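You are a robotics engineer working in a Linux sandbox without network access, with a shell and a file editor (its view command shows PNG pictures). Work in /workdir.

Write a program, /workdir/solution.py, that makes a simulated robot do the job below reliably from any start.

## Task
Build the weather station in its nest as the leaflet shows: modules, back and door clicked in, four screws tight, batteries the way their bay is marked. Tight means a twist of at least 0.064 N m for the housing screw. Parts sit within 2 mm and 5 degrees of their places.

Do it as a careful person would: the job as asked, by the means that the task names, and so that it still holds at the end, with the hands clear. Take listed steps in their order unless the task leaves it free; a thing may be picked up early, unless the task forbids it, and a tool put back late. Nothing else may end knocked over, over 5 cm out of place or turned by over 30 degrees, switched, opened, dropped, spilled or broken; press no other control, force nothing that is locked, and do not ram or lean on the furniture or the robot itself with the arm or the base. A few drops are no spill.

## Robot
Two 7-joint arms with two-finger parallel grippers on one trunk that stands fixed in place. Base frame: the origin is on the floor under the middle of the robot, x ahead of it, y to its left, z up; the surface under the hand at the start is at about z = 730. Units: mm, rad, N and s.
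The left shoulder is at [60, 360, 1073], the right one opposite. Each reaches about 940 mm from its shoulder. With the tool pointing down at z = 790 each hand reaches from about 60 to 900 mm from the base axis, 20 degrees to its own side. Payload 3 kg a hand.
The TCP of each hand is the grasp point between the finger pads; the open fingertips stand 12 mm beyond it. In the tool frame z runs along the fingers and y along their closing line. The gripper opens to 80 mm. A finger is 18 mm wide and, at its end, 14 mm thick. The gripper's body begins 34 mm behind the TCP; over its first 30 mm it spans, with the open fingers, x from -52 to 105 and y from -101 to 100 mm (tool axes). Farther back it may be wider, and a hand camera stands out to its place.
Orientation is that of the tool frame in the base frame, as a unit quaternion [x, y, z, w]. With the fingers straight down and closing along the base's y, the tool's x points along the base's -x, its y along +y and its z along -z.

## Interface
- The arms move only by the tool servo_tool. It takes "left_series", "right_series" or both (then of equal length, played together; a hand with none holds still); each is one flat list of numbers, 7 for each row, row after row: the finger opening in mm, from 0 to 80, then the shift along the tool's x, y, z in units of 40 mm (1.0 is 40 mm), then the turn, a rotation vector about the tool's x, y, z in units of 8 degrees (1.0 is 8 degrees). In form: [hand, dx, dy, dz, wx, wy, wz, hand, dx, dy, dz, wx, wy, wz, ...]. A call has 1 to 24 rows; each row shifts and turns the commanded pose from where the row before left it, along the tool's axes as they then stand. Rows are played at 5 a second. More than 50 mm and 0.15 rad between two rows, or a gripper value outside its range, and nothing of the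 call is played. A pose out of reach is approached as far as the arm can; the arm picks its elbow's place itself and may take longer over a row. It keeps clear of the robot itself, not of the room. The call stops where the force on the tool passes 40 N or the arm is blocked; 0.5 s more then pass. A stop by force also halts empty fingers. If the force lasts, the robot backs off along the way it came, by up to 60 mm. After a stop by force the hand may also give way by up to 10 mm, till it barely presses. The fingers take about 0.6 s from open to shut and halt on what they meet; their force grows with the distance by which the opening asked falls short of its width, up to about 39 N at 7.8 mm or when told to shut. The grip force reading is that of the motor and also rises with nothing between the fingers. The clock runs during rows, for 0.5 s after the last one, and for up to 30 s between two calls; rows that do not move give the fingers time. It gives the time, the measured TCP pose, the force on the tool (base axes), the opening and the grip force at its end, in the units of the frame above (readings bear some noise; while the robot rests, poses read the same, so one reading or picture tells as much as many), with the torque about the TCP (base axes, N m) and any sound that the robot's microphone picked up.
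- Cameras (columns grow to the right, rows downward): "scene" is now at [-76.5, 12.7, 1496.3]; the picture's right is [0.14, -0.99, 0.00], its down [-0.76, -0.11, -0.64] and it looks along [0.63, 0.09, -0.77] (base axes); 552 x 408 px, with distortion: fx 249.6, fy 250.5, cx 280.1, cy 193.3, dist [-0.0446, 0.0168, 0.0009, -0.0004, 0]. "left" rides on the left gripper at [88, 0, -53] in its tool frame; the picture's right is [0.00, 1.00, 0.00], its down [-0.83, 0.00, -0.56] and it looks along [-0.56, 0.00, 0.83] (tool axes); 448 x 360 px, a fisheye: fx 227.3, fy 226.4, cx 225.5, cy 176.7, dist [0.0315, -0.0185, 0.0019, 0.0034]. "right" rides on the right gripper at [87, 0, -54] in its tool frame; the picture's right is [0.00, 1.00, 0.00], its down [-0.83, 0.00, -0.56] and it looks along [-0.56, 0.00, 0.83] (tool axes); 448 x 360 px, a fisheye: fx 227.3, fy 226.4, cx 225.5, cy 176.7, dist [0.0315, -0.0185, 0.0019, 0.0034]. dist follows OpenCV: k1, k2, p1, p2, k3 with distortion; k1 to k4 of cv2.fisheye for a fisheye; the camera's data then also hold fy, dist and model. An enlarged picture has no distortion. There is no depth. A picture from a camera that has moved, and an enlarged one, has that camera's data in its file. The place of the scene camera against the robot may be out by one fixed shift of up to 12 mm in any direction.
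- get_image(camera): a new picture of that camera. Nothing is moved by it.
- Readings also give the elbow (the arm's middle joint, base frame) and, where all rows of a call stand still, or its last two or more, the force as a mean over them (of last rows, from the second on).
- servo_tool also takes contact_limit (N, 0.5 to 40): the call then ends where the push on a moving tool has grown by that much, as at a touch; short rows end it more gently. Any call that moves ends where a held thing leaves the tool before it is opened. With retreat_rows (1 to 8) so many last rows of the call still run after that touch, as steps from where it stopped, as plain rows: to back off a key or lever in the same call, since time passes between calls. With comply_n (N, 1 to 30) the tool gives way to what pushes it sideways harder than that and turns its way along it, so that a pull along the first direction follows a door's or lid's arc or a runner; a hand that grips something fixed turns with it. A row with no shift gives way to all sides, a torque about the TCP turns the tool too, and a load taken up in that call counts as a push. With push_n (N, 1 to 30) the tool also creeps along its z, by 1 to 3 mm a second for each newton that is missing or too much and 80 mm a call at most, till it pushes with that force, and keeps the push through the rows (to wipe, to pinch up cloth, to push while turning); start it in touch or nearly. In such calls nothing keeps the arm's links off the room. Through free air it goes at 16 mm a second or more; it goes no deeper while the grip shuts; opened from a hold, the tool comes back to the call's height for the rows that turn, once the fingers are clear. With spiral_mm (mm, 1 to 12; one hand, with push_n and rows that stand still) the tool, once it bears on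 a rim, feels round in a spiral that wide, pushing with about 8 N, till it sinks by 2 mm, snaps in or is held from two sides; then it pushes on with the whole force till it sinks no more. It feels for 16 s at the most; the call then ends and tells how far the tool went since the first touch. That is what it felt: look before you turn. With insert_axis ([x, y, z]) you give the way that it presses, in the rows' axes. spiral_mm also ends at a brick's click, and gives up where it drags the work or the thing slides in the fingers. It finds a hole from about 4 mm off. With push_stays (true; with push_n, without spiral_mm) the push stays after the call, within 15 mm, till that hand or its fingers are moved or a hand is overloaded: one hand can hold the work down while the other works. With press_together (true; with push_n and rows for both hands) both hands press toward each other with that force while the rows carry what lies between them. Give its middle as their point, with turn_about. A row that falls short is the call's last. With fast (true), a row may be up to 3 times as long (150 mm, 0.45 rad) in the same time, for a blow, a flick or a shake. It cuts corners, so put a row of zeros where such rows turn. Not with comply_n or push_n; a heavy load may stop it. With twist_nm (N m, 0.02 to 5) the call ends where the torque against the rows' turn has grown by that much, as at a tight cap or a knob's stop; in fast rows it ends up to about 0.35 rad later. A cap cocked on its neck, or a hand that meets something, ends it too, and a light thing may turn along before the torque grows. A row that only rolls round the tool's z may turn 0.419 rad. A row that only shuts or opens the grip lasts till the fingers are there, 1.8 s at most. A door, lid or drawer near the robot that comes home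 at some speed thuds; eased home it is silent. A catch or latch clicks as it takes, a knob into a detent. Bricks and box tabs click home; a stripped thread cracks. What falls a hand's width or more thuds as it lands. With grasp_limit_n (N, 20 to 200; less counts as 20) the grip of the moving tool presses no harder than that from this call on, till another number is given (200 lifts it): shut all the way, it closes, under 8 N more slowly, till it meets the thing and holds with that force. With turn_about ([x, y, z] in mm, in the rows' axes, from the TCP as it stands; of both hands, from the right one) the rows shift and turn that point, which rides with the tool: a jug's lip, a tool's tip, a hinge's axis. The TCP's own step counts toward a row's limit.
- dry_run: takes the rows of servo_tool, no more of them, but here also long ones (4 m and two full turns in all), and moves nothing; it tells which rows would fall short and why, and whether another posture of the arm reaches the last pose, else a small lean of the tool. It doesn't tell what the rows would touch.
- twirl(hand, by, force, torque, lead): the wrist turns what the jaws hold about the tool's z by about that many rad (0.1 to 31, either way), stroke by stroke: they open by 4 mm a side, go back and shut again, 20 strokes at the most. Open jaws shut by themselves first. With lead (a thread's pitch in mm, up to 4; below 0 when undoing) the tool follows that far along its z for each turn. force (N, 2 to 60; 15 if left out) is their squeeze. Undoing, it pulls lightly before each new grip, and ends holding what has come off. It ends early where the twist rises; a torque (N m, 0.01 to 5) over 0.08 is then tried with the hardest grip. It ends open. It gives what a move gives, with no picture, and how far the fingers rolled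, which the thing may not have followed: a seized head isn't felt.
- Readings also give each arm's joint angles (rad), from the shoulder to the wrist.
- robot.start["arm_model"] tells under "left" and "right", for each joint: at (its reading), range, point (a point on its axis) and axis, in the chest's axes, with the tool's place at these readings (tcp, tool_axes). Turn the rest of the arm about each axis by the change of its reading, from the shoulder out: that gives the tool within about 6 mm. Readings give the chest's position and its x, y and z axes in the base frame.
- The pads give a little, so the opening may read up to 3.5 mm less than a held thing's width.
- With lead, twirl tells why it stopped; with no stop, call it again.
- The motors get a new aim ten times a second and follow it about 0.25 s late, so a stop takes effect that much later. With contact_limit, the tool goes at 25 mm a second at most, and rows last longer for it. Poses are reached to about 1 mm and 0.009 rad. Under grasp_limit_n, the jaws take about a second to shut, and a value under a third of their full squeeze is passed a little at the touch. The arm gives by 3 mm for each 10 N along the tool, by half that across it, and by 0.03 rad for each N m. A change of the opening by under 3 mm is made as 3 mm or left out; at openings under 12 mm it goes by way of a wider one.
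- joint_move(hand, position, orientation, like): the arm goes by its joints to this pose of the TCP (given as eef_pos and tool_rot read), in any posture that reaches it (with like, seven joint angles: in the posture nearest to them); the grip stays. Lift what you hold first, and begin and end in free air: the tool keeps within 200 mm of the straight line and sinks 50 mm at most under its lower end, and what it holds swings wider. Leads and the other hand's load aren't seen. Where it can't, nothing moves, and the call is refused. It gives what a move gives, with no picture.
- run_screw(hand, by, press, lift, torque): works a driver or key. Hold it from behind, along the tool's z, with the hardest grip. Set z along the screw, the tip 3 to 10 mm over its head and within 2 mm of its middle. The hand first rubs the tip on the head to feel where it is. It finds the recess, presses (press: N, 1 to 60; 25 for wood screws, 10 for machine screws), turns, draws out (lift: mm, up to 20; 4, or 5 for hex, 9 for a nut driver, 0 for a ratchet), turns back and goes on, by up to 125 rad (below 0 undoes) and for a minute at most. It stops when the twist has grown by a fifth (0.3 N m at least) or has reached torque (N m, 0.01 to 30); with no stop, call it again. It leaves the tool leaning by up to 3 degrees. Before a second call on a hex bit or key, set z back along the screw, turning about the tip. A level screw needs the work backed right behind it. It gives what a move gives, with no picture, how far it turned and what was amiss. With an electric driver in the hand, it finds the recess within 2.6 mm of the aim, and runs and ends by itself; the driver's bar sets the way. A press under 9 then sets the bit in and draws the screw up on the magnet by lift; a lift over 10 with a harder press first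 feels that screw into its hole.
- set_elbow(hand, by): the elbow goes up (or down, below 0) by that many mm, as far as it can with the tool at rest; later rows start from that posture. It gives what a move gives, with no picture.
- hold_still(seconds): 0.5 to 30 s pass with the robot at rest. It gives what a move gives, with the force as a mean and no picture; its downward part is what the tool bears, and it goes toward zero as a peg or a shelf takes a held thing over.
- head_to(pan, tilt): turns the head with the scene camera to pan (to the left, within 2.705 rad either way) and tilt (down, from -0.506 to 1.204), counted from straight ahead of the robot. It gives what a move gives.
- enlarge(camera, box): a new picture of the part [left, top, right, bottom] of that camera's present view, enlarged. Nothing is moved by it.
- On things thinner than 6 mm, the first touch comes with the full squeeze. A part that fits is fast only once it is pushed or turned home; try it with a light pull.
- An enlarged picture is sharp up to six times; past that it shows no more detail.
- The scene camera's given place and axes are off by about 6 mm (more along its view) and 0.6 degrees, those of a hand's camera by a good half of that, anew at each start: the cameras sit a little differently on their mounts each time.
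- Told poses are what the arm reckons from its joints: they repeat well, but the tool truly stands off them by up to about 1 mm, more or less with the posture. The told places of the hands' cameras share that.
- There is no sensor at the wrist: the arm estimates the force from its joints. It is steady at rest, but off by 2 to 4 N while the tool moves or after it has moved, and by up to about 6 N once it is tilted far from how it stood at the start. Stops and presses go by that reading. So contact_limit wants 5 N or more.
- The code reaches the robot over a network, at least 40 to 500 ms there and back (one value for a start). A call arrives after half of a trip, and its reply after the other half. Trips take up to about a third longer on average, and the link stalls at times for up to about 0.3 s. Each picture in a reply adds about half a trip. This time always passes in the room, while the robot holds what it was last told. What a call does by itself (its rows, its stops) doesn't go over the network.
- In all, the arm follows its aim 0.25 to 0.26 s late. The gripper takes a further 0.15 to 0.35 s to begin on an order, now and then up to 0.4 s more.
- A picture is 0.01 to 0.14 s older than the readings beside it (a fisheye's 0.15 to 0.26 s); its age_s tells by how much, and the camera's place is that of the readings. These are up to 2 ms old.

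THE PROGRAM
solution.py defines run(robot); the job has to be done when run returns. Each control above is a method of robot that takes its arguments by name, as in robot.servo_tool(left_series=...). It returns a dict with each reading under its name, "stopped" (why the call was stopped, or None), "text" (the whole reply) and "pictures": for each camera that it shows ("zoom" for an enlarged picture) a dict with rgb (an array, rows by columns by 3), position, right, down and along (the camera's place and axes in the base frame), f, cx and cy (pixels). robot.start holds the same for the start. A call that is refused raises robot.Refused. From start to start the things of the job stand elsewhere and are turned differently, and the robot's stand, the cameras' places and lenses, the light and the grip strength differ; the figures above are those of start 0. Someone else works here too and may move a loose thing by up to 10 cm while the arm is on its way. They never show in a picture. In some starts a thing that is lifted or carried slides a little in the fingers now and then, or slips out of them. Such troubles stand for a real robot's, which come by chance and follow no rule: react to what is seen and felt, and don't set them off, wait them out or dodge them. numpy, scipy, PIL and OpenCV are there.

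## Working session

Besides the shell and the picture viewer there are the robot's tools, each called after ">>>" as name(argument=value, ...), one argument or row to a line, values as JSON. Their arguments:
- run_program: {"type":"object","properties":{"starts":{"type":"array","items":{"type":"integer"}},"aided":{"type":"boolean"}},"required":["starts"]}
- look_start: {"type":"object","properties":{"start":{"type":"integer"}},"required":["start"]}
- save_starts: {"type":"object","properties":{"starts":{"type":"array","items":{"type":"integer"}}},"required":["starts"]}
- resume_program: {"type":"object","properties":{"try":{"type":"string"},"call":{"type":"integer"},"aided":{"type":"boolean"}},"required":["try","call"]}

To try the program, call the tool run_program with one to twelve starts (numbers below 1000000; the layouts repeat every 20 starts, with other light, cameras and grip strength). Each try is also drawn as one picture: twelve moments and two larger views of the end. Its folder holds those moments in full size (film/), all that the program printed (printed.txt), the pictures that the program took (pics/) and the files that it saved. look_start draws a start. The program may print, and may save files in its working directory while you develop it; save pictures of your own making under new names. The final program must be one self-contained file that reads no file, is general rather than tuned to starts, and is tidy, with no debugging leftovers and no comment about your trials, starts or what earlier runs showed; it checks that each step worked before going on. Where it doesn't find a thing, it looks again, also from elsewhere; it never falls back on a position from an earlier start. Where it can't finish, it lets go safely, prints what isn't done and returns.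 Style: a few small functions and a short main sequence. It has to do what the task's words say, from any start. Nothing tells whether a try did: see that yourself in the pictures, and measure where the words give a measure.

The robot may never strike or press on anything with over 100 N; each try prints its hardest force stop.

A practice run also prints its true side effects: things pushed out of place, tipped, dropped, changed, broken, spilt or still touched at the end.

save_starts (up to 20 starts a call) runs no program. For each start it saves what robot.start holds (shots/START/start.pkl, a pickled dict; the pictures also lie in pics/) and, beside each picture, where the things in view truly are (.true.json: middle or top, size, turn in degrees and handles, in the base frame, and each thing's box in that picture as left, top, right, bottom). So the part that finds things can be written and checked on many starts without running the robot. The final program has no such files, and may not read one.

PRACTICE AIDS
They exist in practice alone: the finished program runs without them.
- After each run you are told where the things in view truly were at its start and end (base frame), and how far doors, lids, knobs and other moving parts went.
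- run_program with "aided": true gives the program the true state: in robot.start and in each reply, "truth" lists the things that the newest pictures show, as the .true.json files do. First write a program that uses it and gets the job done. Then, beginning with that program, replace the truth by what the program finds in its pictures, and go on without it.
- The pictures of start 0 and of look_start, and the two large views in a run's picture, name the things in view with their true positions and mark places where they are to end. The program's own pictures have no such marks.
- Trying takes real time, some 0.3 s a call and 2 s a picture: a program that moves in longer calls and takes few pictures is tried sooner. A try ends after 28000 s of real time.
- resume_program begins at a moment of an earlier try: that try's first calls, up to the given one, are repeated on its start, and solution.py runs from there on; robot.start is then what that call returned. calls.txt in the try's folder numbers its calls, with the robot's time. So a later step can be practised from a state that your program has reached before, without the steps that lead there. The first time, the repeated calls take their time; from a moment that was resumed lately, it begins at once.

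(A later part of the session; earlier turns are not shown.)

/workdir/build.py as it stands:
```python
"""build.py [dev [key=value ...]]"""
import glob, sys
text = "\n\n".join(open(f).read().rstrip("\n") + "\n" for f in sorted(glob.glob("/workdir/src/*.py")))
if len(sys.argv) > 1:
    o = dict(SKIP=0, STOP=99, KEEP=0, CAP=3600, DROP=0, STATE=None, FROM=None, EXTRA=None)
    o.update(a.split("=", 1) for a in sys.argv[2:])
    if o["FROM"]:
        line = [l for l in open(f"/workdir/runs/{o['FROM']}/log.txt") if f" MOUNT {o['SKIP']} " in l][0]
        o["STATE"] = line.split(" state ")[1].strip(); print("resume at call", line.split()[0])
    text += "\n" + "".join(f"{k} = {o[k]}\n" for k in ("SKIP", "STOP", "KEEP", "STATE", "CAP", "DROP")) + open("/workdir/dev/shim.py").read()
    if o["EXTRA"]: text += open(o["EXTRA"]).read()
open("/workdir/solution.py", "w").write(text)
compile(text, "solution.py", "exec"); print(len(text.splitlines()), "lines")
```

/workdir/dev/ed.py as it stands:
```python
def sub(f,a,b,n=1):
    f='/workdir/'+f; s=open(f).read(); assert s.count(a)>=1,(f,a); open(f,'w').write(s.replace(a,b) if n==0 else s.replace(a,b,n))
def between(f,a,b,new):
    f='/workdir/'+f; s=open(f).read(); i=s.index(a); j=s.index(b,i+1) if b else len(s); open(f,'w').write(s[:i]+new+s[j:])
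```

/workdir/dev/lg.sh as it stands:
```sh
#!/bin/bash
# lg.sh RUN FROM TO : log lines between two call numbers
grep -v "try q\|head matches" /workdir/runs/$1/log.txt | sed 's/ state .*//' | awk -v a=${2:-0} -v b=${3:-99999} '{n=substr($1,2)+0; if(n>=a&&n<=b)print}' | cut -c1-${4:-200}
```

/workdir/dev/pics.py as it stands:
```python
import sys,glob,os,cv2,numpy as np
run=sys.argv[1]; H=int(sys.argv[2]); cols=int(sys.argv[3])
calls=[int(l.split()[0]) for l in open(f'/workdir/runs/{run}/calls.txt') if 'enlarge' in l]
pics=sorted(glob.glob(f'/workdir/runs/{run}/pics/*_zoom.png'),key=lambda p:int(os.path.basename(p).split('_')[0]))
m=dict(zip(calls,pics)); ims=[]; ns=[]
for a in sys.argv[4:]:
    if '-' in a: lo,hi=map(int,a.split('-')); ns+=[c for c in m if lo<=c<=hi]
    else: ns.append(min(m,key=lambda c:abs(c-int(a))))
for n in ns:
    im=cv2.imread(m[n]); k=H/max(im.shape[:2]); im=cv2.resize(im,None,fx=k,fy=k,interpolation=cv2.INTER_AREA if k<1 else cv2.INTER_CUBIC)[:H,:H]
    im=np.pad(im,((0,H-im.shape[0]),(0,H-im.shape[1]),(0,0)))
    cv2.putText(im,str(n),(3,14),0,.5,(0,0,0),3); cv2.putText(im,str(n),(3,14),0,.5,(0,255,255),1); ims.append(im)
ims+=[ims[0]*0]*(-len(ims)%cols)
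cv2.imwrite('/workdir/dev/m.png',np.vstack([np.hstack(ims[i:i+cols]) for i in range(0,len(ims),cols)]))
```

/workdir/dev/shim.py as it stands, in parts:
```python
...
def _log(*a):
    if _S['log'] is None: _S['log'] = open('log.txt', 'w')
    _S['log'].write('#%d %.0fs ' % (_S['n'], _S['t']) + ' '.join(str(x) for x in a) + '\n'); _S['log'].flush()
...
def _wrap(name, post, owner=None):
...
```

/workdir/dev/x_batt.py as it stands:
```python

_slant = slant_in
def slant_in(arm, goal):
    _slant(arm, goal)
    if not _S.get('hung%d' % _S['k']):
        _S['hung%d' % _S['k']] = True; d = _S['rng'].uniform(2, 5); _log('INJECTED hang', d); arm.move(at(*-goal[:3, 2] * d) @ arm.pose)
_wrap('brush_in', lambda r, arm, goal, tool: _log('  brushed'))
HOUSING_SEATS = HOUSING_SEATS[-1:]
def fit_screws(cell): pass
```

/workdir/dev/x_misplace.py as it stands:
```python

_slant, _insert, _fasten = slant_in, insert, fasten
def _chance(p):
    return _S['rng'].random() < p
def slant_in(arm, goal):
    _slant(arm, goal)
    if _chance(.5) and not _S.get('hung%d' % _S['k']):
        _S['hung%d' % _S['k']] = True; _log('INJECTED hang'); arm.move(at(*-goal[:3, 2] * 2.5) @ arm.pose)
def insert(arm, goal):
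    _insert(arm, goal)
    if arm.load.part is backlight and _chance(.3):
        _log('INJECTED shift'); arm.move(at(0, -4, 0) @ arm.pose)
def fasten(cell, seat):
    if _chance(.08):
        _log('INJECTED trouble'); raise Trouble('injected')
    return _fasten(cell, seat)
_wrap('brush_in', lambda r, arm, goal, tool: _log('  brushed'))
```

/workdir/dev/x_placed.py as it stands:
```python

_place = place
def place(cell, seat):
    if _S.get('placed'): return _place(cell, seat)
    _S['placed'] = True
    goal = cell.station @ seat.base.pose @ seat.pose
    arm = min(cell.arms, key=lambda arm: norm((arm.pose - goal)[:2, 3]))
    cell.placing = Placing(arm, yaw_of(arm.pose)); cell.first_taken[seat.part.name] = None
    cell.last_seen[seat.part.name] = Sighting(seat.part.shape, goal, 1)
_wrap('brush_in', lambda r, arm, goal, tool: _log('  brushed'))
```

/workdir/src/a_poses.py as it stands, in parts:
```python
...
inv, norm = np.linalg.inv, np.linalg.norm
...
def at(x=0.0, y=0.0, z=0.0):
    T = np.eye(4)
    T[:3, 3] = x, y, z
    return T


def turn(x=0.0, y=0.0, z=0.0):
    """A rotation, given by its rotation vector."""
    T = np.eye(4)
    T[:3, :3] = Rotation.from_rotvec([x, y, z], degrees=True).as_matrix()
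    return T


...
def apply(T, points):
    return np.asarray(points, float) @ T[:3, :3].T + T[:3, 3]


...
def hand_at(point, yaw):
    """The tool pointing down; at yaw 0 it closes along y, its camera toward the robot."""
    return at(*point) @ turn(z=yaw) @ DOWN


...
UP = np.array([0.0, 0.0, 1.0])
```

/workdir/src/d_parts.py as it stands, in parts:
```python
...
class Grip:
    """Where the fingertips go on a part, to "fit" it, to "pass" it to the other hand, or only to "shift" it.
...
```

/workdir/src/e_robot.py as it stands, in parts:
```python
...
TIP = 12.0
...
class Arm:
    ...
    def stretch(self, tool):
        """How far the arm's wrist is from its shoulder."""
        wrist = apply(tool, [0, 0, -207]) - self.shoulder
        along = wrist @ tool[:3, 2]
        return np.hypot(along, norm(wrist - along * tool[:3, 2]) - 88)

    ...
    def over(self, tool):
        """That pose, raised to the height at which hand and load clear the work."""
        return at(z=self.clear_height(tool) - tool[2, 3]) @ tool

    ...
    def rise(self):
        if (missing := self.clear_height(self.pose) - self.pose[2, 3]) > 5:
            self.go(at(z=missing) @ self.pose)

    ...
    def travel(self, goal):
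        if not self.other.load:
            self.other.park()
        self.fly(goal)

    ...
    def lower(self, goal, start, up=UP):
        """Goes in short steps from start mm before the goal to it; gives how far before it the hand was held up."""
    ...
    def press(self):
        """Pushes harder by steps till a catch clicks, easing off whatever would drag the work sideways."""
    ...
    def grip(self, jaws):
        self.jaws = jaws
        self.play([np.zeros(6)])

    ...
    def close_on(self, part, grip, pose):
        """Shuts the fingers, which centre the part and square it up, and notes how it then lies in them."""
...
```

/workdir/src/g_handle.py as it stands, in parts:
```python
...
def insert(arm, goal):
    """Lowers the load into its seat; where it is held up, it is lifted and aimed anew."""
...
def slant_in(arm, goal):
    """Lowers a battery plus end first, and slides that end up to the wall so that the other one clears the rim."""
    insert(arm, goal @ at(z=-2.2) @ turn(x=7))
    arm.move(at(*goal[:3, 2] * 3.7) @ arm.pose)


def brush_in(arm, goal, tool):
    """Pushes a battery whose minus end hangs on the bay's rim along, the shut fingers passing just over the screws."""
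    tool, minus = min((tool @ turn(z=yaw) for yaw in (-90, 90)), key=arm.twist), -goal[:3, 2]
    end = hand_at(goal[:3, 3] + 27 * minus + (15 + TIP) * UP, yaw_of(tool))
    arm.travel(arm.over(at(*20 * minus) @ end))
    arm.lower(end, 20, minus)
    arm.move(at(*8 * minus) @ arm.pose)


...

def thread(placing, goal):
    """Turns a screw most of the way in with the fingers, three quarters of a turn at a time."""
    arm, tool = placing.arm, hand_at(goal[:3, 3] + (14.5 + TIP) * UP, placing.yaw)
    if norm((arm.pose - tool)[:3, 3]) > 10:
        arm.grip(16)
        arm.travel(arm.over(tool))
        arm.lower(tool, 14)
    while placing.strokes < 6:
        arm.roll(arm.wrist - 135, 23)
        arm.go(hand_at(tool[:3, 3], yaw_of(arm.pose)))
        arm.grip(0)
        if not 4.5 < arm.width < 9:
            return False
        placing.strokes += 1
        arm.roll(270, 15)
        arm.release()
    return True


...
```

```bash
cd /workdir && dev/lg.sh 068_start526 190 300 200 | grep -v "servo_tool\|identify"; dev/lg.sh 068_start517 190 260 200; dev/lg.sh 068_start513 190 300 200 | grep -v "servo_tool"
```

```text
#190 229s   fit take BATTERY q0.81 moved [ 0.6  0.2 -1.2] [ 0.1 -0.4  0.1] [ 733.8 -151.4  744.2] lean[ 33.3 -84.3] yaw-70.8 TRUE d=[-0.5  0.4 -0.8] yaw-158.0 tilt0
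#202 241s   lower right left -0.8 err [ 0.4 -0.  -0.8] [-0.  0. -0.] [ 734.2 -151.4  753.6] lean[ 0. -0.] yaw22 F [-1.0, 0.1, 2.2]
#203 242s   gripped right battery fit w 12.9 slip [ 0.3  0.  -0.9] [ 0.  -0.6  0. ]
#205 243s   fit check_load BATTERY q0.66 moved [-0.1 -0.2 -1. ] [ 0.  -1.8 -0.6]
#205 243s     slip [ 0.2 -0.2 -1.9] [ 0.  -2.4 -0.6] w 12.9 TRUE d=[-0.6  0.   0.7] yaw-158.0 tilt0
#207 246s   fit check_load BATTERY q0.92 moved [ 0.  -0.4 -0.6] [ 0.   0.5 -0.2]
#207 246s     slip [ 0.3 -0.4 -1.5] [ 0.  -0.1 -0.2] w 12.9 TRUE d=[-0.4  0.4  0. ] yaw-105.0 tilt5
#214 254s   lower right left 0.0 err [0.3 0.3 0. ] [-0.2  0.1  0.2] [608.2  43.4 793.3] lean[6.8 0.2] yaw90 F [0.5, 0.4, 2.2]
#215 255s INJECTED hang 3.248783808834431
#225 268s   lower right left 10.4 err [ 0.5  0.4 10.5] [-0.1  0.1 -0.2] [610.8  42.  800.3] lean[-0.1  0.1] yaw-0 F [0.9, -0.5, 5.2]
#233 279s   lower right left 5.4 err [-1.   5.8 -0.4] [ 0.1 -0.2 -0. ] [607.2  74.4 797.4] lean[ 0.1 -0.2] yaw90 F [-1.0, 0.5, 1.2]
#234 280s   brushed
#241 289s   lower right left 10.6 err [-0.5  0.1 10.7] [0.2 0.1 0.2] [609.8  41.7 800.5] lean[0.2 0.1] yaw0 F [1.0, -2.4, 4.6]
#249 300s   lower right left 0.6 err [0.3 0.6 0.4] [-0.2 -0.  -0.3] [608.5  69.2 798.2] lean[-0.2  0. ] yaw90 F [-1.4, 3.7, 1.3]
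#250 301s   brushed
#256 309s   lower right left 12.4 err [-0.2 -0.6 12.3] [-0.1  0.4  0.2] [610.1  41.  802.1] lean[-0.1  0.5] yaw0 F [-1.2, 1.6, 0.5]
#264 320s   lower right left 0.6 err [0.3 0.6 0.2] [ 0.4  0.2 -0. ] [608.5  69.2 798. ] lean[0.4 0.2] yaw90 F [-1.2, 2.3, 0.4]
#265 321s   brushed
#271 330s   lower right left 12.4 err [ 0.3  0.1 12.5] [-0.  -0.4  0.2] [610.6  41.7 802.3] lean[ 0.  -0.3] yaw0 F [-0.5, -0.4, 2.2]
#279 340s   lower right left 0.7 err [-0.1  0.7  0. ] [-0.   0.2 -0.2] [608.1  69.3 797.8] lean[0.  0.2] yaw90 F [-0.9, 2.6, 0.5]
#280 341s   brushed
#280 341s NOT FAST
#280 341s PRINT Trying again: the battery is not fast in its seat.
#281 342s MOUNT 1 battery
#284 351s   hand matches 0.18[487. -12.] 0.17[635.  26.] 0.17[625.  31.] 0.16[611.  44.]
#290 366s  TAKE battery shift left pitch 0 placer None twist 65 stretch 567 open 57 cost 16.3 crowd 0.86
#295 373s   fit take BATTERY q0.21 moved [-0.4  4.5  3.7] [-1.8 -0.2 -4.4] [618.7  34.4 781.6] lean[104.5  53.9] yaw32.5 TRUE d=[-6.1 -2.9  4.5] yaw-81.0 tilt32
#295 373s PRINT Trying again: the battery is no longer where it was.
#295 373s MOUNT 1 battery
#297 378s   hand matches 0.20[632.  28.] 0.17[623.   4.] 0.15[611.  43.] 0.15[623.  32.]
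#190 245s   fit take BATTERY q0.91 moved [-0.1 -0.  -0.1] [ 0.5 -0.7  0.1] [ 465.8 -245.7  744.9] lean[-67.4 -59.8] yaw-137.5 TRUE d=[-0.4  0.6 -0.1] yaw132.0 tilt0
#202 259s   lower right left 0.2 err [-0.2 -0.1  0.2] [0.  0.1 0.1] [ 465.6 -245.8  755.3] lean[0.  0.1] yaw-48 F [-0.7, 0.8, 0.0]
#203 260s   gripped right battery fit w 12.8 slip [-0.6  0.   0. ] [ 0.  -0.2  0. ]
#205 262s   fit check_load BATTERY q0.86 moved [-0.2 -0.1 -0.7] [ 0.   0.2 -0.1]
#205 262s     slip [-0.8 -0.1 -0.6] [ 0.   0.  -0.1] w 12.8 TRUE d=[-0.8 -0.5  0.8] yaw131.0 tilt1
#207 267s   fit check_load BATTERY q0.92 moved [-0.1 -0.1 -0.7] [ 0.   0.3 -0.1]
#207 267s     slip [-0.6 -0.1 -0.7] [ 0.   0.1 -0.1] w 12.8 TRUE d=[-1.1 -0.2  0.7] yaw-105.0 tilt7
#214 275s   lower right left -0.6 err [ 0.4 -0.2 -0.6] [-0.  0. -0.] [608.3 191.9 793.3] lean[7.1 0. ] yaw90 F [-1.2, 0.8, 0.4]
#215 276s INJECTED hang 3.980627247210747
#225 290s   lower right left 10.8 err [ 0.   0.  10.7] [0.1 0.2 0.2] [610.  191.7 800.4] lean[0.1 0.1] yaw1 F [0.0, 0.8, 4.3]
#226 293s     servo_tool right  [606.1, 230.0, 804.6] F [-0.1, -0.4, 1.1] T [0.07, -0.05, 0.03] right hand out of reach, approached as far as the arm can: row 11 (row 11: the arm is stretched; short b
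#227 294s     servo_tool right  [605.4, 230.7, 803.6] F [-0.8, 0.4, 0.2] T [0.01, -0.1, 0.12] right hand out of reach, approached as far as the arm can: row 1 (row 1: the arm is stretched; short by 4.
#228 294s     servo_tool right  [605.4, 231.3, 805.2] F [-0.8, 0.8, -1.3] T [0.0, -0.05, 0.12] right hand out of reach, approached as far as the arm can: row 1 (row 1: the arm is stretched; short by 4
#229 295s     servo_tool right  [604.9, 232.5, 804.6] F [-0.6, 0.5, -1.6] T [0.04, 0.04, 0.08] right hand out of reach, approached as far as the arm can: row 1 (row 1: the arm is stretched; short by 7
#230 296s     servo_tool right  [604.8, 232.6, 804.7] F [-0.4, -0.1, -1.5] T [-0.01, 0.14, 0.07] right hand out of reach, approached as far as the arm can: row 1 (row 1: the arm is stretched; short by
#230 296s PRINT Trying again: the right hand fell short of its aim.
#233 304s MOUNT 1 battery
#240 315s   lower right left 10.9 err [ 0.2  0.3 11. ] [-0.  -0.   0.1] [610.2 192.  800.7] lean[ 0.  -0.1] yaw0 F [-0.1, -2.2, 4.2]
#241 318s     servo_tool right  [606.1, 229.8, 803.6] F [-0.4, 0.2, -0.9] T [0.03, 0.01, 0.01] right hand out of reach, approached as far as the arm can: row 11 (row 11: the arm is stretched; short by
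#242 319s     servo_tool right  [605.9, 230.9, 804.0] F [-0.9, -0.8, -1.0] T [0.07, -0.12, 0.13] right hand out of reach, approached as far as the arm can: row 1 (row 1: the arm is stretched; short by
#243 320s     servo_tool right  [605.0, 231.6, 804.2] F [0.4, 0.6, -1.2] T [0.13, 0.12, 0.06] right hand out of reach, approached as far as the arm can: row 1 (row 1: the arm is stretched; short by 4.
#244 320s     servo_tool right  [605.4, 231.9, 804.4] F [-0.8, 0.5, -0.4] T [-0.02, -0.13, 0.01] right hand out of reach, approached as far as the arm can: row 1 (row 1: the arm is stretched; short by
#245 321s     servo_tool right  [604.6, 233.9, 805.6] F [-0.2, -0.5, -0.8] T [0.02, 0.0, -0.08] right hand out of reach, approached as far as the arm can: row 1 (row 1: the arm is stretched; short by 
#245 321s PRINT Trying again: the right hand fell short of its aim.
#245 321s MOUNT 1 battery
#252 331s   lower right left 10.3 err [ 0.1 -0.1 10.5] [-0.4  0.4 -0. ] [610.1 191.6 800.2] lean[-0.3  0.3] yaw0 F [-2.1, -0.9, 3.4]
#253 334s     servo_tool right  [607.6, 230.1, 804.1] F [-0.3, -0.1, -1.0] T [-0.07, -0.01, 0.08] right hand out of reach, approached as far as the arm can: row 11 (row 11: the arm is stretched; short
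#254 335s     servo_tool right  [606.1, 231.5, 804.8] F [-0.3, -0.6, -1.3] T [0.19, 0.02, 0.07] right hand out of reach, approached as far as the arm can: row 1 (row 1: the arm is stretched; short by 
#255 336s     servo_tool right  [606.0, 232.3, 805.6] F [-0.2, -0.6, -0.5] T [0.01, -0.1, -0.03] right hand out of reach, approached as far as the arm can: row 1 (row 1: the arm is stretched; short by
#256 336s     servo_tool right  [605.8, 232.4, 805.3] F [0.3, -0.5, -0.1] T [0.13, 0.21, 0.06] right hand out of reach, approached as far as the arm can: row 1 (row 1: the arm is stretched; short by 7
#257 337s     servo_tool right  [605.1, 233.0, 805.6] F [0.6, -0.1, 0.3] T [0.01, 0.19, 0.22] right hand out of reach, approached as far as the arm can: row 1 (row 1: the arm is stretched; short by 7.
#257 337s PRINT Trying again: the right hand fell short of its aim.
#257 337s MOUNT 1 battery
#190 266s   fit take BATTERY q0.86 moved [-0.1  0.  -0.1] [-0.2  0.2 -0.1] [ 593.5 -126.4  744.5] lean[-30.5 -85.4] yaw-104.8 TRUE d=[-0.9 -0.2 -0.5] yaw161.0 tilt0
#202 280s   lower right left 0.4 err [-0.3 -0.4  0.4] [ 0.1  0.5 -0. ] [ 593.1 -126.9  755.1] lean[0.1 0.5] yaw-20 F [-2.0, -0.5, 2.3]
#203 281s   gripped right battery fit w 12.5 slip [-0.2  0.   0.6] [ 0.  -1.1  0. ]
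#205 283s   fit check_load BATTERY q0.94 moved [ 0.1  0.1 -0.3] [-0.   0.6  0. ]
#205 283s     slip [-0.1  0.1  0.3] [-0.  -0.5  0. ] w 12.5 TRUE d=[-1.5  0.1  0.1] yaw160.0 tilt0
#207 288s   fit check_load BATTERY q0.94 moved [ 0.2  0.  -0.4] [-0.   0.7 -0. ]
#207 288s     slip [-0.   0.   0.2] [-0.  -0.4 -0. ] w 12.5 TRUE d=[-1.1 -0.3  0.5] yaw-75.0 tilt6
#214 297s   lower right left -0.3 err [ 0.2  0.6 -0.3] [ 0.3  0.1 -0.3] [558.1 193.4 794.6] lean[ 6.9 -0.1] yaw90 F [-1.7, -2.0, 0.4]
#215 298s INJECTED hang 2.8288816261864476
#224 311s   lower right left 11.7 err [-0.1  0.5 11.8] [ 0.3 -0.3 -0.1] [559.7 192.3 801.6] lean[ 0.3 -0.5] yaw180 F [-1.4, -1.4, 1.6]
#232 323s   lower right left 0.5 err [-0.4  0.5  0.4] [ 0.3  0.  -0.2] [557.5 219.3 798.2] lean[ 0.3 -0. ] yaw90 F [-2.2, 4.2, 1.5]
#233 324s   brushed
#239 334s   lower right left 13.0 err [-0.   0.4 12.9] [-0.4 -0.2  0.3] [559.8 192.2 802.7] lean[-0.3 -0.3] yaw-180 F [1.3, -2.4, 4.6]
#247 345s   lower right left 0.8 err [ 0.3  0.8 -0.1] [ 0.2 -0.2  0.3] [558.2 219.6 797.7] lean[ 0.2 -0.2] yaw90 F [-2.2, -0.7, 0.6]
#248 346s   brushed
#254 356s   lower right left 12.9 err [-0.6 -0.1 13. ] [ 0.1 -0.1 -0. ] [559.2 191.7 802.8] lean[ 0.1 -0.2] yaw180 F [-1.2, -0.7, 1.4]
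#262 368s   lower right left 0.6 err [-0.1  0.6  0.5] [-0.3  0.3 -0.3] [557.8 219.4 798.3] lean[-0.3  0.3] yaw90 F [-1.0, 1.5, 3.5]
#263 369s   brushed
#269 378s   lower right left 13.2 err [ 0.4 -0.4 12.9] [ 0.2 -0.2 -0.1] [560.2 191.4 802.7] lean[ 0.2 -0.3] yaw180 F [-0.1, -1.5, 2.6]
#277 390s   lower right left 0.5 err [-0.8  0.5  0.2] [-0.   0.  -0.2] [557.1 219.3 798. ] lean[ 0. -0.] yaw90 F [-2.1, 3.2, 2.1]
#278 392s   brushed
#278 392s NOT FAST
#278 392s PRINT Trying again: the battery is not fast in its seat.
#281 399s MOUNT 1 battery
#283 402s   hand matches 0.23[563. 183.] 0.22[570. 178.] 0.18[556. 188.] 0.17[437. 135.]
#287 408s   identify left BATTERY s1.00 q0.30 [566.7 185.8 752.3] lean[94.1 -4.4] yaw-1.3 TRUE d=[  8.7  -1.5 -24.8] yaw-90.0 tilt17
#287 408s   identify left BATTERY s0.23 q0.35 [566.6 179.8 751.9] lean[ 87.8 -10.6] yaw-5.1 TRUE d=[  8.5  -7.5 -25.1] yaw-90.0 tilt17
#287 408s   identify left BATTERY s0.18 q0.32 [559.4 176.7 761.3] lean[101.8  12.1] yaw8.4 TRUE d=[  1.5 -10.7 -15.8] yaw-90.0 tilt17
#291 417s   identify left BATTERY s1.00 q0.45 [554.8 192.1 783.5] lean[89.4  0.5] yaw2.1 TRUE d=[-3.2  4.8  6.5] yaw-90.0 tilt17
#291 417s   identify left BATTERY s0.22 q0.30 [569.4 177.  745.5] lean[85.8 -5.5] yaw-5.0 TRUE d=[ 11.4 -10.4 -31.5] yaw-90.0 tilt17
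#291 417s   identify left BATTERY s0.23 q0.37 [565.7 178.6 749.5] lean[83.5 -8.2] yaw-5.6 TRUE d=[  7.6  -8.8 -27.5] yaw-90.0 tilt17
#291 417s   identify left BATTERY s0.18 q0.46 [554.8 188.6 783.8] lean[88.7  0.2] yaw-0.7 TRUE d=[-3.2  1.2  6.8] yaw-90.0 tilt17
#295 428s   identify left BATTERY s0.22 q0.28 [571.3 176.2 739.1] lean[102.1  20.9] yaw12.2 TRUE d=[ 13.4 -11.2 -38. ] yaw-90.0 tilt17
#295 428s   identify left BATTERY s0.23 q0.26 [560.8 186.4 762.6] lean[68.  -2.8] yaw-2.1 TRUE d=[  2.8  -0.9 -14.3] yaw-90.0 tilt17
#295 428s   identify left BATTERY s0.14 q0.23 [576.  175.5 768.6] lean[ 36.8 -98.8] yaw-68.4 TRUE d=[ 17.6 -11.6  -8.5] yaw-90.0 tilt17
#295 428s   identify left BATTERY s0.16 q0.29 [560.5 174.2 795.9] lean[-21.8 -53.4] yaw-106.6 TRUE d=[  2.2 -12.7  19.1] yaw-90.0 tilt17
```

```bash
cd /workdir && python3 - <<'E'
import subprocess,cv2,numpy as np
ims=[]
for r,a in (('068_start526','281-293'),('068_start513','279-292'),('068_start530','283-296')):
    subprocess.run(['python3','dev/pics.py',r,'400','4',*a.split()]); ims.append(cv2.imread('dev/m.png')[:400])
cv2.imwrite('dev/m.png',np.vstack(ims))
E
```

```text
(no output)
```

View /workdir/dev/m.png

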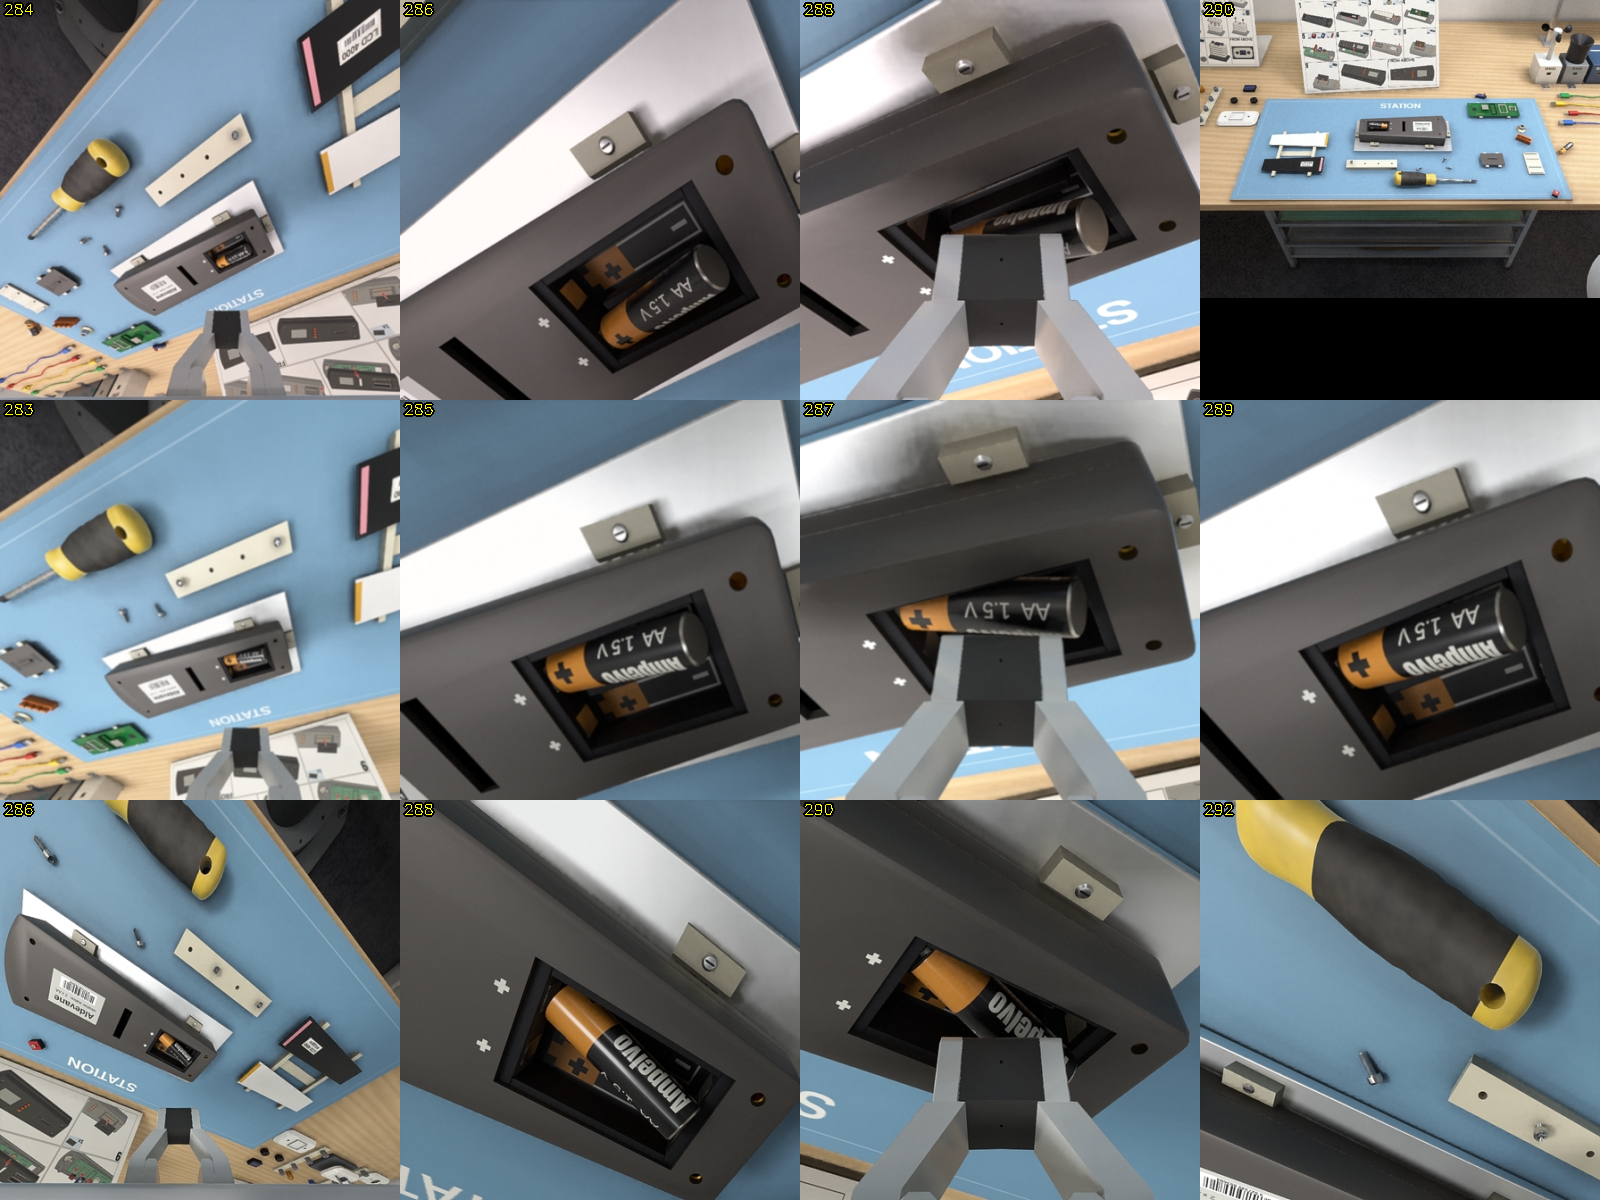

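```bash
cd /workdir && python3 - <<'E'
import sys; sys.path.insert(0,'dev')
from ed import *
g='src/g_handle.py'
between(g,'def brush_in','def thread','''def lift_out(cell, goal):
    """Grips a battery by its minus end, which hangs on the bay's rim; from there it can't be pressed home."""
    tips = [hand_at(apply(goal, (0, 0, -19)) + 11 * UP, yaw) for yaw in (-90, 90)]
    arm = min(cell.arms, key=lambda arm: arm.stretch(tips[0]))
    tips, pose = min(tips, key=arm.twist), at(z=7) @ goal @ turn(x=17)
    arm.grip(36)
    arm.travel(arm.over(tips))
    arm.lower(tips @ at(z=-TIP), 20)
    arm.close_on(battery, Grip("shift", inv(pose) @ tips, 0, 36), pose)


def click_home(arm, seat, goal):
    """Presses a part home with the shut fingers; tells whether it clicked."""
    tips = goal @ inv(seat.pose) @ seat.press
    tool = min((tips @ turn(z=yaw) @ at(z=-TIP) for yaw in (0, 180)), key=arm.twist)
    arm.rise()
    arm.grip(0)
    arm.travel(arm.over(tool))
    if arm.lower(tool, 16) > 8 and seat.part is battery:
        arm.rise()
        lift_out(arm.cell, goal)
    else:
        arm.press()
    return arm.cell.clicked


''')
sub(g,"goal[:3, 2] * 3.7","goal[:3, 2] * 4.8")
sub('dev/x_batt.py',"_wrap('brush_in', lambda r, arm, goal, tool: _log('  brushed'))","_wrap('lift_out', lambda r, *a: _log('  LIFTED OUT'))")
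sub('dev/x_batt.py',"uniform(2, 5)","uniform(3, 6)")
sub('dev/x_placed.py',"_wrap('brush_in', lambda r, arm, goal, tool: _log('  brushed'))","")
sub('dev/x_misplace.py',"_wrap('brush_in', lambda r, arm, goal, tool: _log('  brushed'))","_wrap('lift_out', lambda r, *a: _log('  LIFTED OUT'))")
sub('dev/x_misplace.py',"* 2.5) @","* 4) @")
E
python3 build.py dev CAP=1000 EXTRA=dev/x_batt.py
```

```text
1859 lines
```

>>> run_program(
  starts=[521,526,513,517],
  aided=true,
)

```text
start 521: the program ran to its end; ended at 1004 s after 589 calls; force stops 0; side effects: wx cell2 is still touched; picture: runs/069_start521/film.png
truly, at the start (base frame, mm): display glass middle [516.0, 350.0, 747.0], turned -90.0 degrees; backlight panel middle [600.0, 350.0, 747.0], turned -90.0 degrees; speaker middle [590.0, -265.0, 745.0], turned 125.0 degrees; main board middle [718.0, -195.0, 752.0], turned -90.0 degrees; key block middle [623.0, -225.0, 749.0], turned -90.0 degrees; radio module middle [516.0, -68.0, 745.0], turned 117.0 degrees; pressure module middle [794.0, -195.0, 737.0], turned 163.0 degrees; station back housing middle [718.0, 355.0, 750.0], turned -90.0 degrees; battery door middle [533.0, -160.0, 749.0], turned -90.0 degrees; black and copper battery middle [603.0, -329.0, 745.0], turned 155.0 degrees; black and copper battery middle [725.0, -62.0, 745.0], turned 65.0 degrees; battery cradle middle [523.0, -265.0, 742.0], turned -90.0 degrees; cover rest middle [533.0, -160.0, 742.0], turned -90.0 degrees; screw rack middle [518.0, 150.0, 743.0], turned 0.0 degrees; glass rest middle [558.0, 350.0, 742.0], turned -90.0 degrees; cross screwdriver middle [468.0, -10.0, 753.0], turned -90.0 degrees
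truly, at the end (base frame, mm): display glass middle [516.0, 350.0, 747.0], turned -90.0 degrees; backlight panel middle [600.0, 350.0, 747.0], turned -90.0 degrees; speaker middle [590.0, -265.0, 745.0], turned 125.0 degrees; main board middle [718.0, -195.0, 752.0], turned -90.0 degrees; key block middle [623.0, -225.0, 749.0], turned -90.0 degrees; radio module middle [516.0, -68.0, 745.0], turned 117.0 degrees; pressure module middle [794.0, -195.0, 737.0], turned 163.0 degrees; station back housing middle [615.0, 79.0, 768.0], turned -89.0 degrees; battery door middle [533.0, -160.0, 749.0], turned -90.0 degrees; black and copper battery middle [604.0, 145.0, 770.0], turned -88.0 degrees; black and copper battery middle [621.0, -127.0, 801.0], turned 34.0 degrees; cover rest middle [533.0, -160.0, 742.0], turned -90.0 degrees; circuit board rest middle [718.0, -195.0, 742.0], turned -90.0 degrees; battery cradle middle [523.0, -265.0, 742.0], turned -90.0 degrees; cross screwdriver middle [468.0, -10.0, 753.0], turned -90.0 degrees; station front housing middle [615.0, 79.0, 761.0], turned -89.0 degrees
#374 k1 Trying again: the battery is not fast in its seat.
#516 k2 Trying again: the battery was not gripped.
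#535 k2 Trying again: the battery was not gripped.
#554 k2 Trying again: the battery is not fast in its seat.
#590 k2 dev cap
#590 k2 real 841 s, cpu 119 s, sim 1004 s

start 526: the program ran to its end; ended at 752 s after 621 calls; force stops 0; side effects: none; picture: runs/069_start526/film.png
truly, at the start (base frame, mm): display glass middle [516.0, 250.0, 747.0], turned -90.0 degrees; backlight panel middle [600.0, 250.0, 747.0], turned -90.0 degrees; speaker middle [646.0, -362.0, 745.0], turned 107.0 degrees; main board middle [718.0, -295.0, 752.0], turned -90.0 degrees; key block middle [602.0, -357.0, 749.0], turned -32.0 degrees; radio module middle [785.0, -270.0, 743.0], turned 140.0 degrees; pressure module middle [430.0, -394.0, 744.0], turned 147.0 degrees; station back housing middle [718.0, 255.0, 750.0], turned -90.0 degrees; housing screw middle [509.0, -146.0, 741.0], turned 136.0 degrees; housing screw middle [535.0, -136.0, 741.0], turned -154.0 degrees; housing screw middle [507.0, -70.0, 741.0], turned -119.0 degrees; battery door middle [533.0, -260.0, 749.0], turned -90.0 degrees; black and copper battery middle [734.0, -152.0, 745.0], turned -158.0 degrees; black and copper battery middle [577.0, -465.0, 737.0], turned 128.0 degrees; battery cradle middle [523.0, -365.0, 742.0], turned -90.0 degrees; screw rack middle [518.0, 50.0, 743.0], turned 0.0 degrees
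truly, at the end (base frame, mm): display glass middle [516.0, 250.0, 747.0], turned -90.0 degrees; backlight panel middle [600.0, 250.0, 747.0], turned -90.0 degrees; speaker middle [646.0, -362.0, 745.0], turned 107.0 degrees; main board middle [718.0, -295.0, 752.0], turned -90.0 degrees; key block middle [602.0, -357.0, 749.0], turned -32.0 degrees; radio module middle [785.0, -270.0, 743.0], turned 140.0 degrees; pressure module middle [430.0, -394.0, 744.0], turned 147.0 degrees; station back housing middle [617.0, -26.0, 768.0], turned -90.0 degrees; housing screw middle [509.0, -146.0, 741.0], turned 136.0 degrees; housing screw middle [535.0, -136.0, 741.0], turned -154.0 degrees; housing screw middle [507.0, -70.0, 741.0], turned -119.0 degrees; battery door middle [617.0, 41.0, 781.0], turned -90.0 degrees; black and copper battery middle [608.0, 41.0, 770.0], turned -89.0 degrees; black and copper battery middle [626.0, 41.0, 771.0], turned -91.0 degrees; battery cradle middle [523.0, -365.0, 742.0], turned -90.0 degrees; blue plug middle [674.0, -500.0, 736.0], turned 0.0 degrees
#234 k1 Trying again: the battery is not fast in its seat.
#452 k2 Trying again: the battery is not fast in its seat.
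#620 k4 The weather station is built.
#621 k4 real 616 s, cpu 31 s, sim 752 s

start 513: the program ran to its end; ended at 743 s after 521 calls; force stops 0; side effects: none; picture: runs/069_start513/film.png
truly, at the start (base frame, mm): display glass middle [466.0, 400.0, 747.0], turned -90.0 degrees; backlight panel middle [550.0, 400.0, 747.0], turned -90.0 degrees; speaker middle [564.0, -251.0, 745.0], turned 79.0 degrees; main board middle [668.0, -145.0, 752.0], turned -90.0 degrees; key block middle [547.0, -175.0, 749.0], turned 135.0 degrees; radio module middle [519.0, -298.0, 742.0], turned 132.0 degrees; pressure module middle [396.0, -207.0, 744.0], turned 173.0 degrees; station back housing middle [668.0, 405.0, 750.0], turned -90.0 degrees; housing screw middle [468.0, 251.0, 750.0], turned -90.0 degrees; housing screw middle [484.0, 103.0, 741.0], turned -123.0 degrees; housing screw middle [477.0, 59.0, 741.0], turned -79.0 degrees; housing screw middle [468.0, 149.0, 750.0], turned -90.0 degrees; battery door middle [483.0, -110.0, 749.0], turned -90.0 degrees; black and copper battery middle [415.0, -147.0, 745.0], turned 102.0 degrees; black and copper battery middle [594.0, -126.0, 745.0], turned 161.0 degrees; cover rest middle [483.0, -110.0, 742.0], turned -90.0 degrees
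truly, at the end (base frame, mm): display glass middle [466.0, 400.0, 747.0], turned -90.0 degrees; backlight panel middle [550.0, 400.0, 747.0], turned -90.0 degrees; speaker middle [564.0, -251.0, 745.0], turned 79.0 degrees; main board middle [668.0, -145.0, 752.0], turned -90.0 degrees; key block middle [547.0, -175.0, 749.0], turned 134.0 degrees; radio module middle [519.0, -298.0, 742.0], turned 132.0 degrees; pressure module middle [396.0, -207.0, 744.0], turned 172.0 degrees; station back housing middle [568.0, 126.0, 768.0], turned -90.0 degrees; housing screw middle [484.0, 103.0, 741.0], turned -123.0 degrees; housing screw middle [477.0, 59.0, 741.0], turned -79.0 degrees; battery door middle [568.0, 193.0, 781.0], turned -90.0 degrees; black and copper battery middle [577.0, 193.0, 770.0], turned -89.0 degrees; black and copper battery middle [559.0, 193.0, 770.0], turned -91.0 degrees; glass rest middle [508.0, 400.0, 742.0], turned -90.0 degrees; shield roof middle [645.0, 598.0, 738.0], turned -90.0 degrees; blue plug middle [624.0, -350.0, 736.0], turned 0.0 degrees
#235 k1 Trying again: the battery is not fast in its seat.
#376 k2 Trying again: the battery is not fast in its seat.
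#520 k4 The weather station is built.
#521 k4 real 586 s, cpu 29 s, sim 743 s

start 517: the program ran to its end; ended at 1001 s after 716 calls; force stops 0; side effects: none; picture: runs/069_start517/film.png
truly, at the start (base frame, mm): display glass middle [516.0, 400.0, 747.0], turned -90.0 degrees; backlight panel middle [600.0, 400.0, 747.0], turned -90.0 degrees; speaker middle [623.0, -235.0, 745.0], turned -90.0 degrees; main board middle [718.0, -145.0, 752.0], turned -90.0 degrees; key block middle [603.0, -191.0, 749.0], turned -126.0 degrees; radio module middle [724.0, 158.0, 745.0], turned 54.0 degrees; pressure module middle [547.0, -29.0, 744.0], turned -121.0 degrees; station back housing middle [718.0, 405.0, 750.0], turned -90.0 degrees; housing screw middle [516.0, 54.0, 741.0], turned -67.0 degrees; housing screw middle [544.0, 207.0, 741.0], turned -92.0 degrees; housing screw middle [518.0, 183.0, 750.0], turned -90.0 degrees; housing screw middle [538.0, 59.0, 741.0], turned 81.0 degrees; battery door middle [533.0, -110.0, 749.0], turned -90.0 degrees; black and copper battery middle [466.0, -246.0, 745.0], turned 132.0 degrees; black and copper battery middle [465.0, -142.0, 745.0], turned 109.0 degrees; battery cradle middle [523.0, -215.0, 742.0], turned -90.0 degrees
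truly, at the end (base frame, mm): display glass middle [516.0, 400.0, 747.0], turned -90.0 degrees; backlight panel middle [600.0, 400.0, 747.0], turned -90.0 degrees; speaker middle [623.0, -235.0, 745.0], turned -90.0 degrees; main board middle [718.0, -145.0, 752.0], turned -90.0 degrees; key block middle [603.0, -191.0, 749.0], turned -126.0 degrees; radio module middle [724.0, 158.0, 745.0], turned 54.0 degrees; pressure module middle [547.0, -29.0, 744.0], turned -121.0 degrees; station back housing middle [616.0, 125.0, 768.0], turned -89.0 degrees; battery door middle [618.0, -72.0, 741.0], turned -83.0 degrees; black and copper battery middle [605.0, 192.0, 770.0], turned -88.0 degrees; black and copper battery middle [624.0, 193.0, 770.0], turned -89.0 degrees; cover rest middle [533.0, -110.0, 742.0], turned -90.0 degrees; circuit board rest middle [718.0, -145.0, 742.0], turned -90.0 degrees; battery cradle middle [522.0, -217.0, 742.0], turned -90.0 degrees; station front housing middle [616.0, 125.0, 761.0], turned -89.0 degrees; cross screwdriver middle [468.0, 40.0, 753.0], turned -90.0 degrees
#281 k1 Trying again: the battery is not fast in its seat.
#422 k2 Trying again: the battery was not gripped.
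#440 k2 Trying again: the battery was not gripped.
#459 k2 Trying again: the battery is not fast in its seat.
#636 k3 Trying again: the battery door has slid in the fingers.
#683 k3 Trying again: the battery door has slid in the fingers.
#717 k3 dev cap
#717 k3 real 820 s, cpu 72 s, sim 1001 s
```

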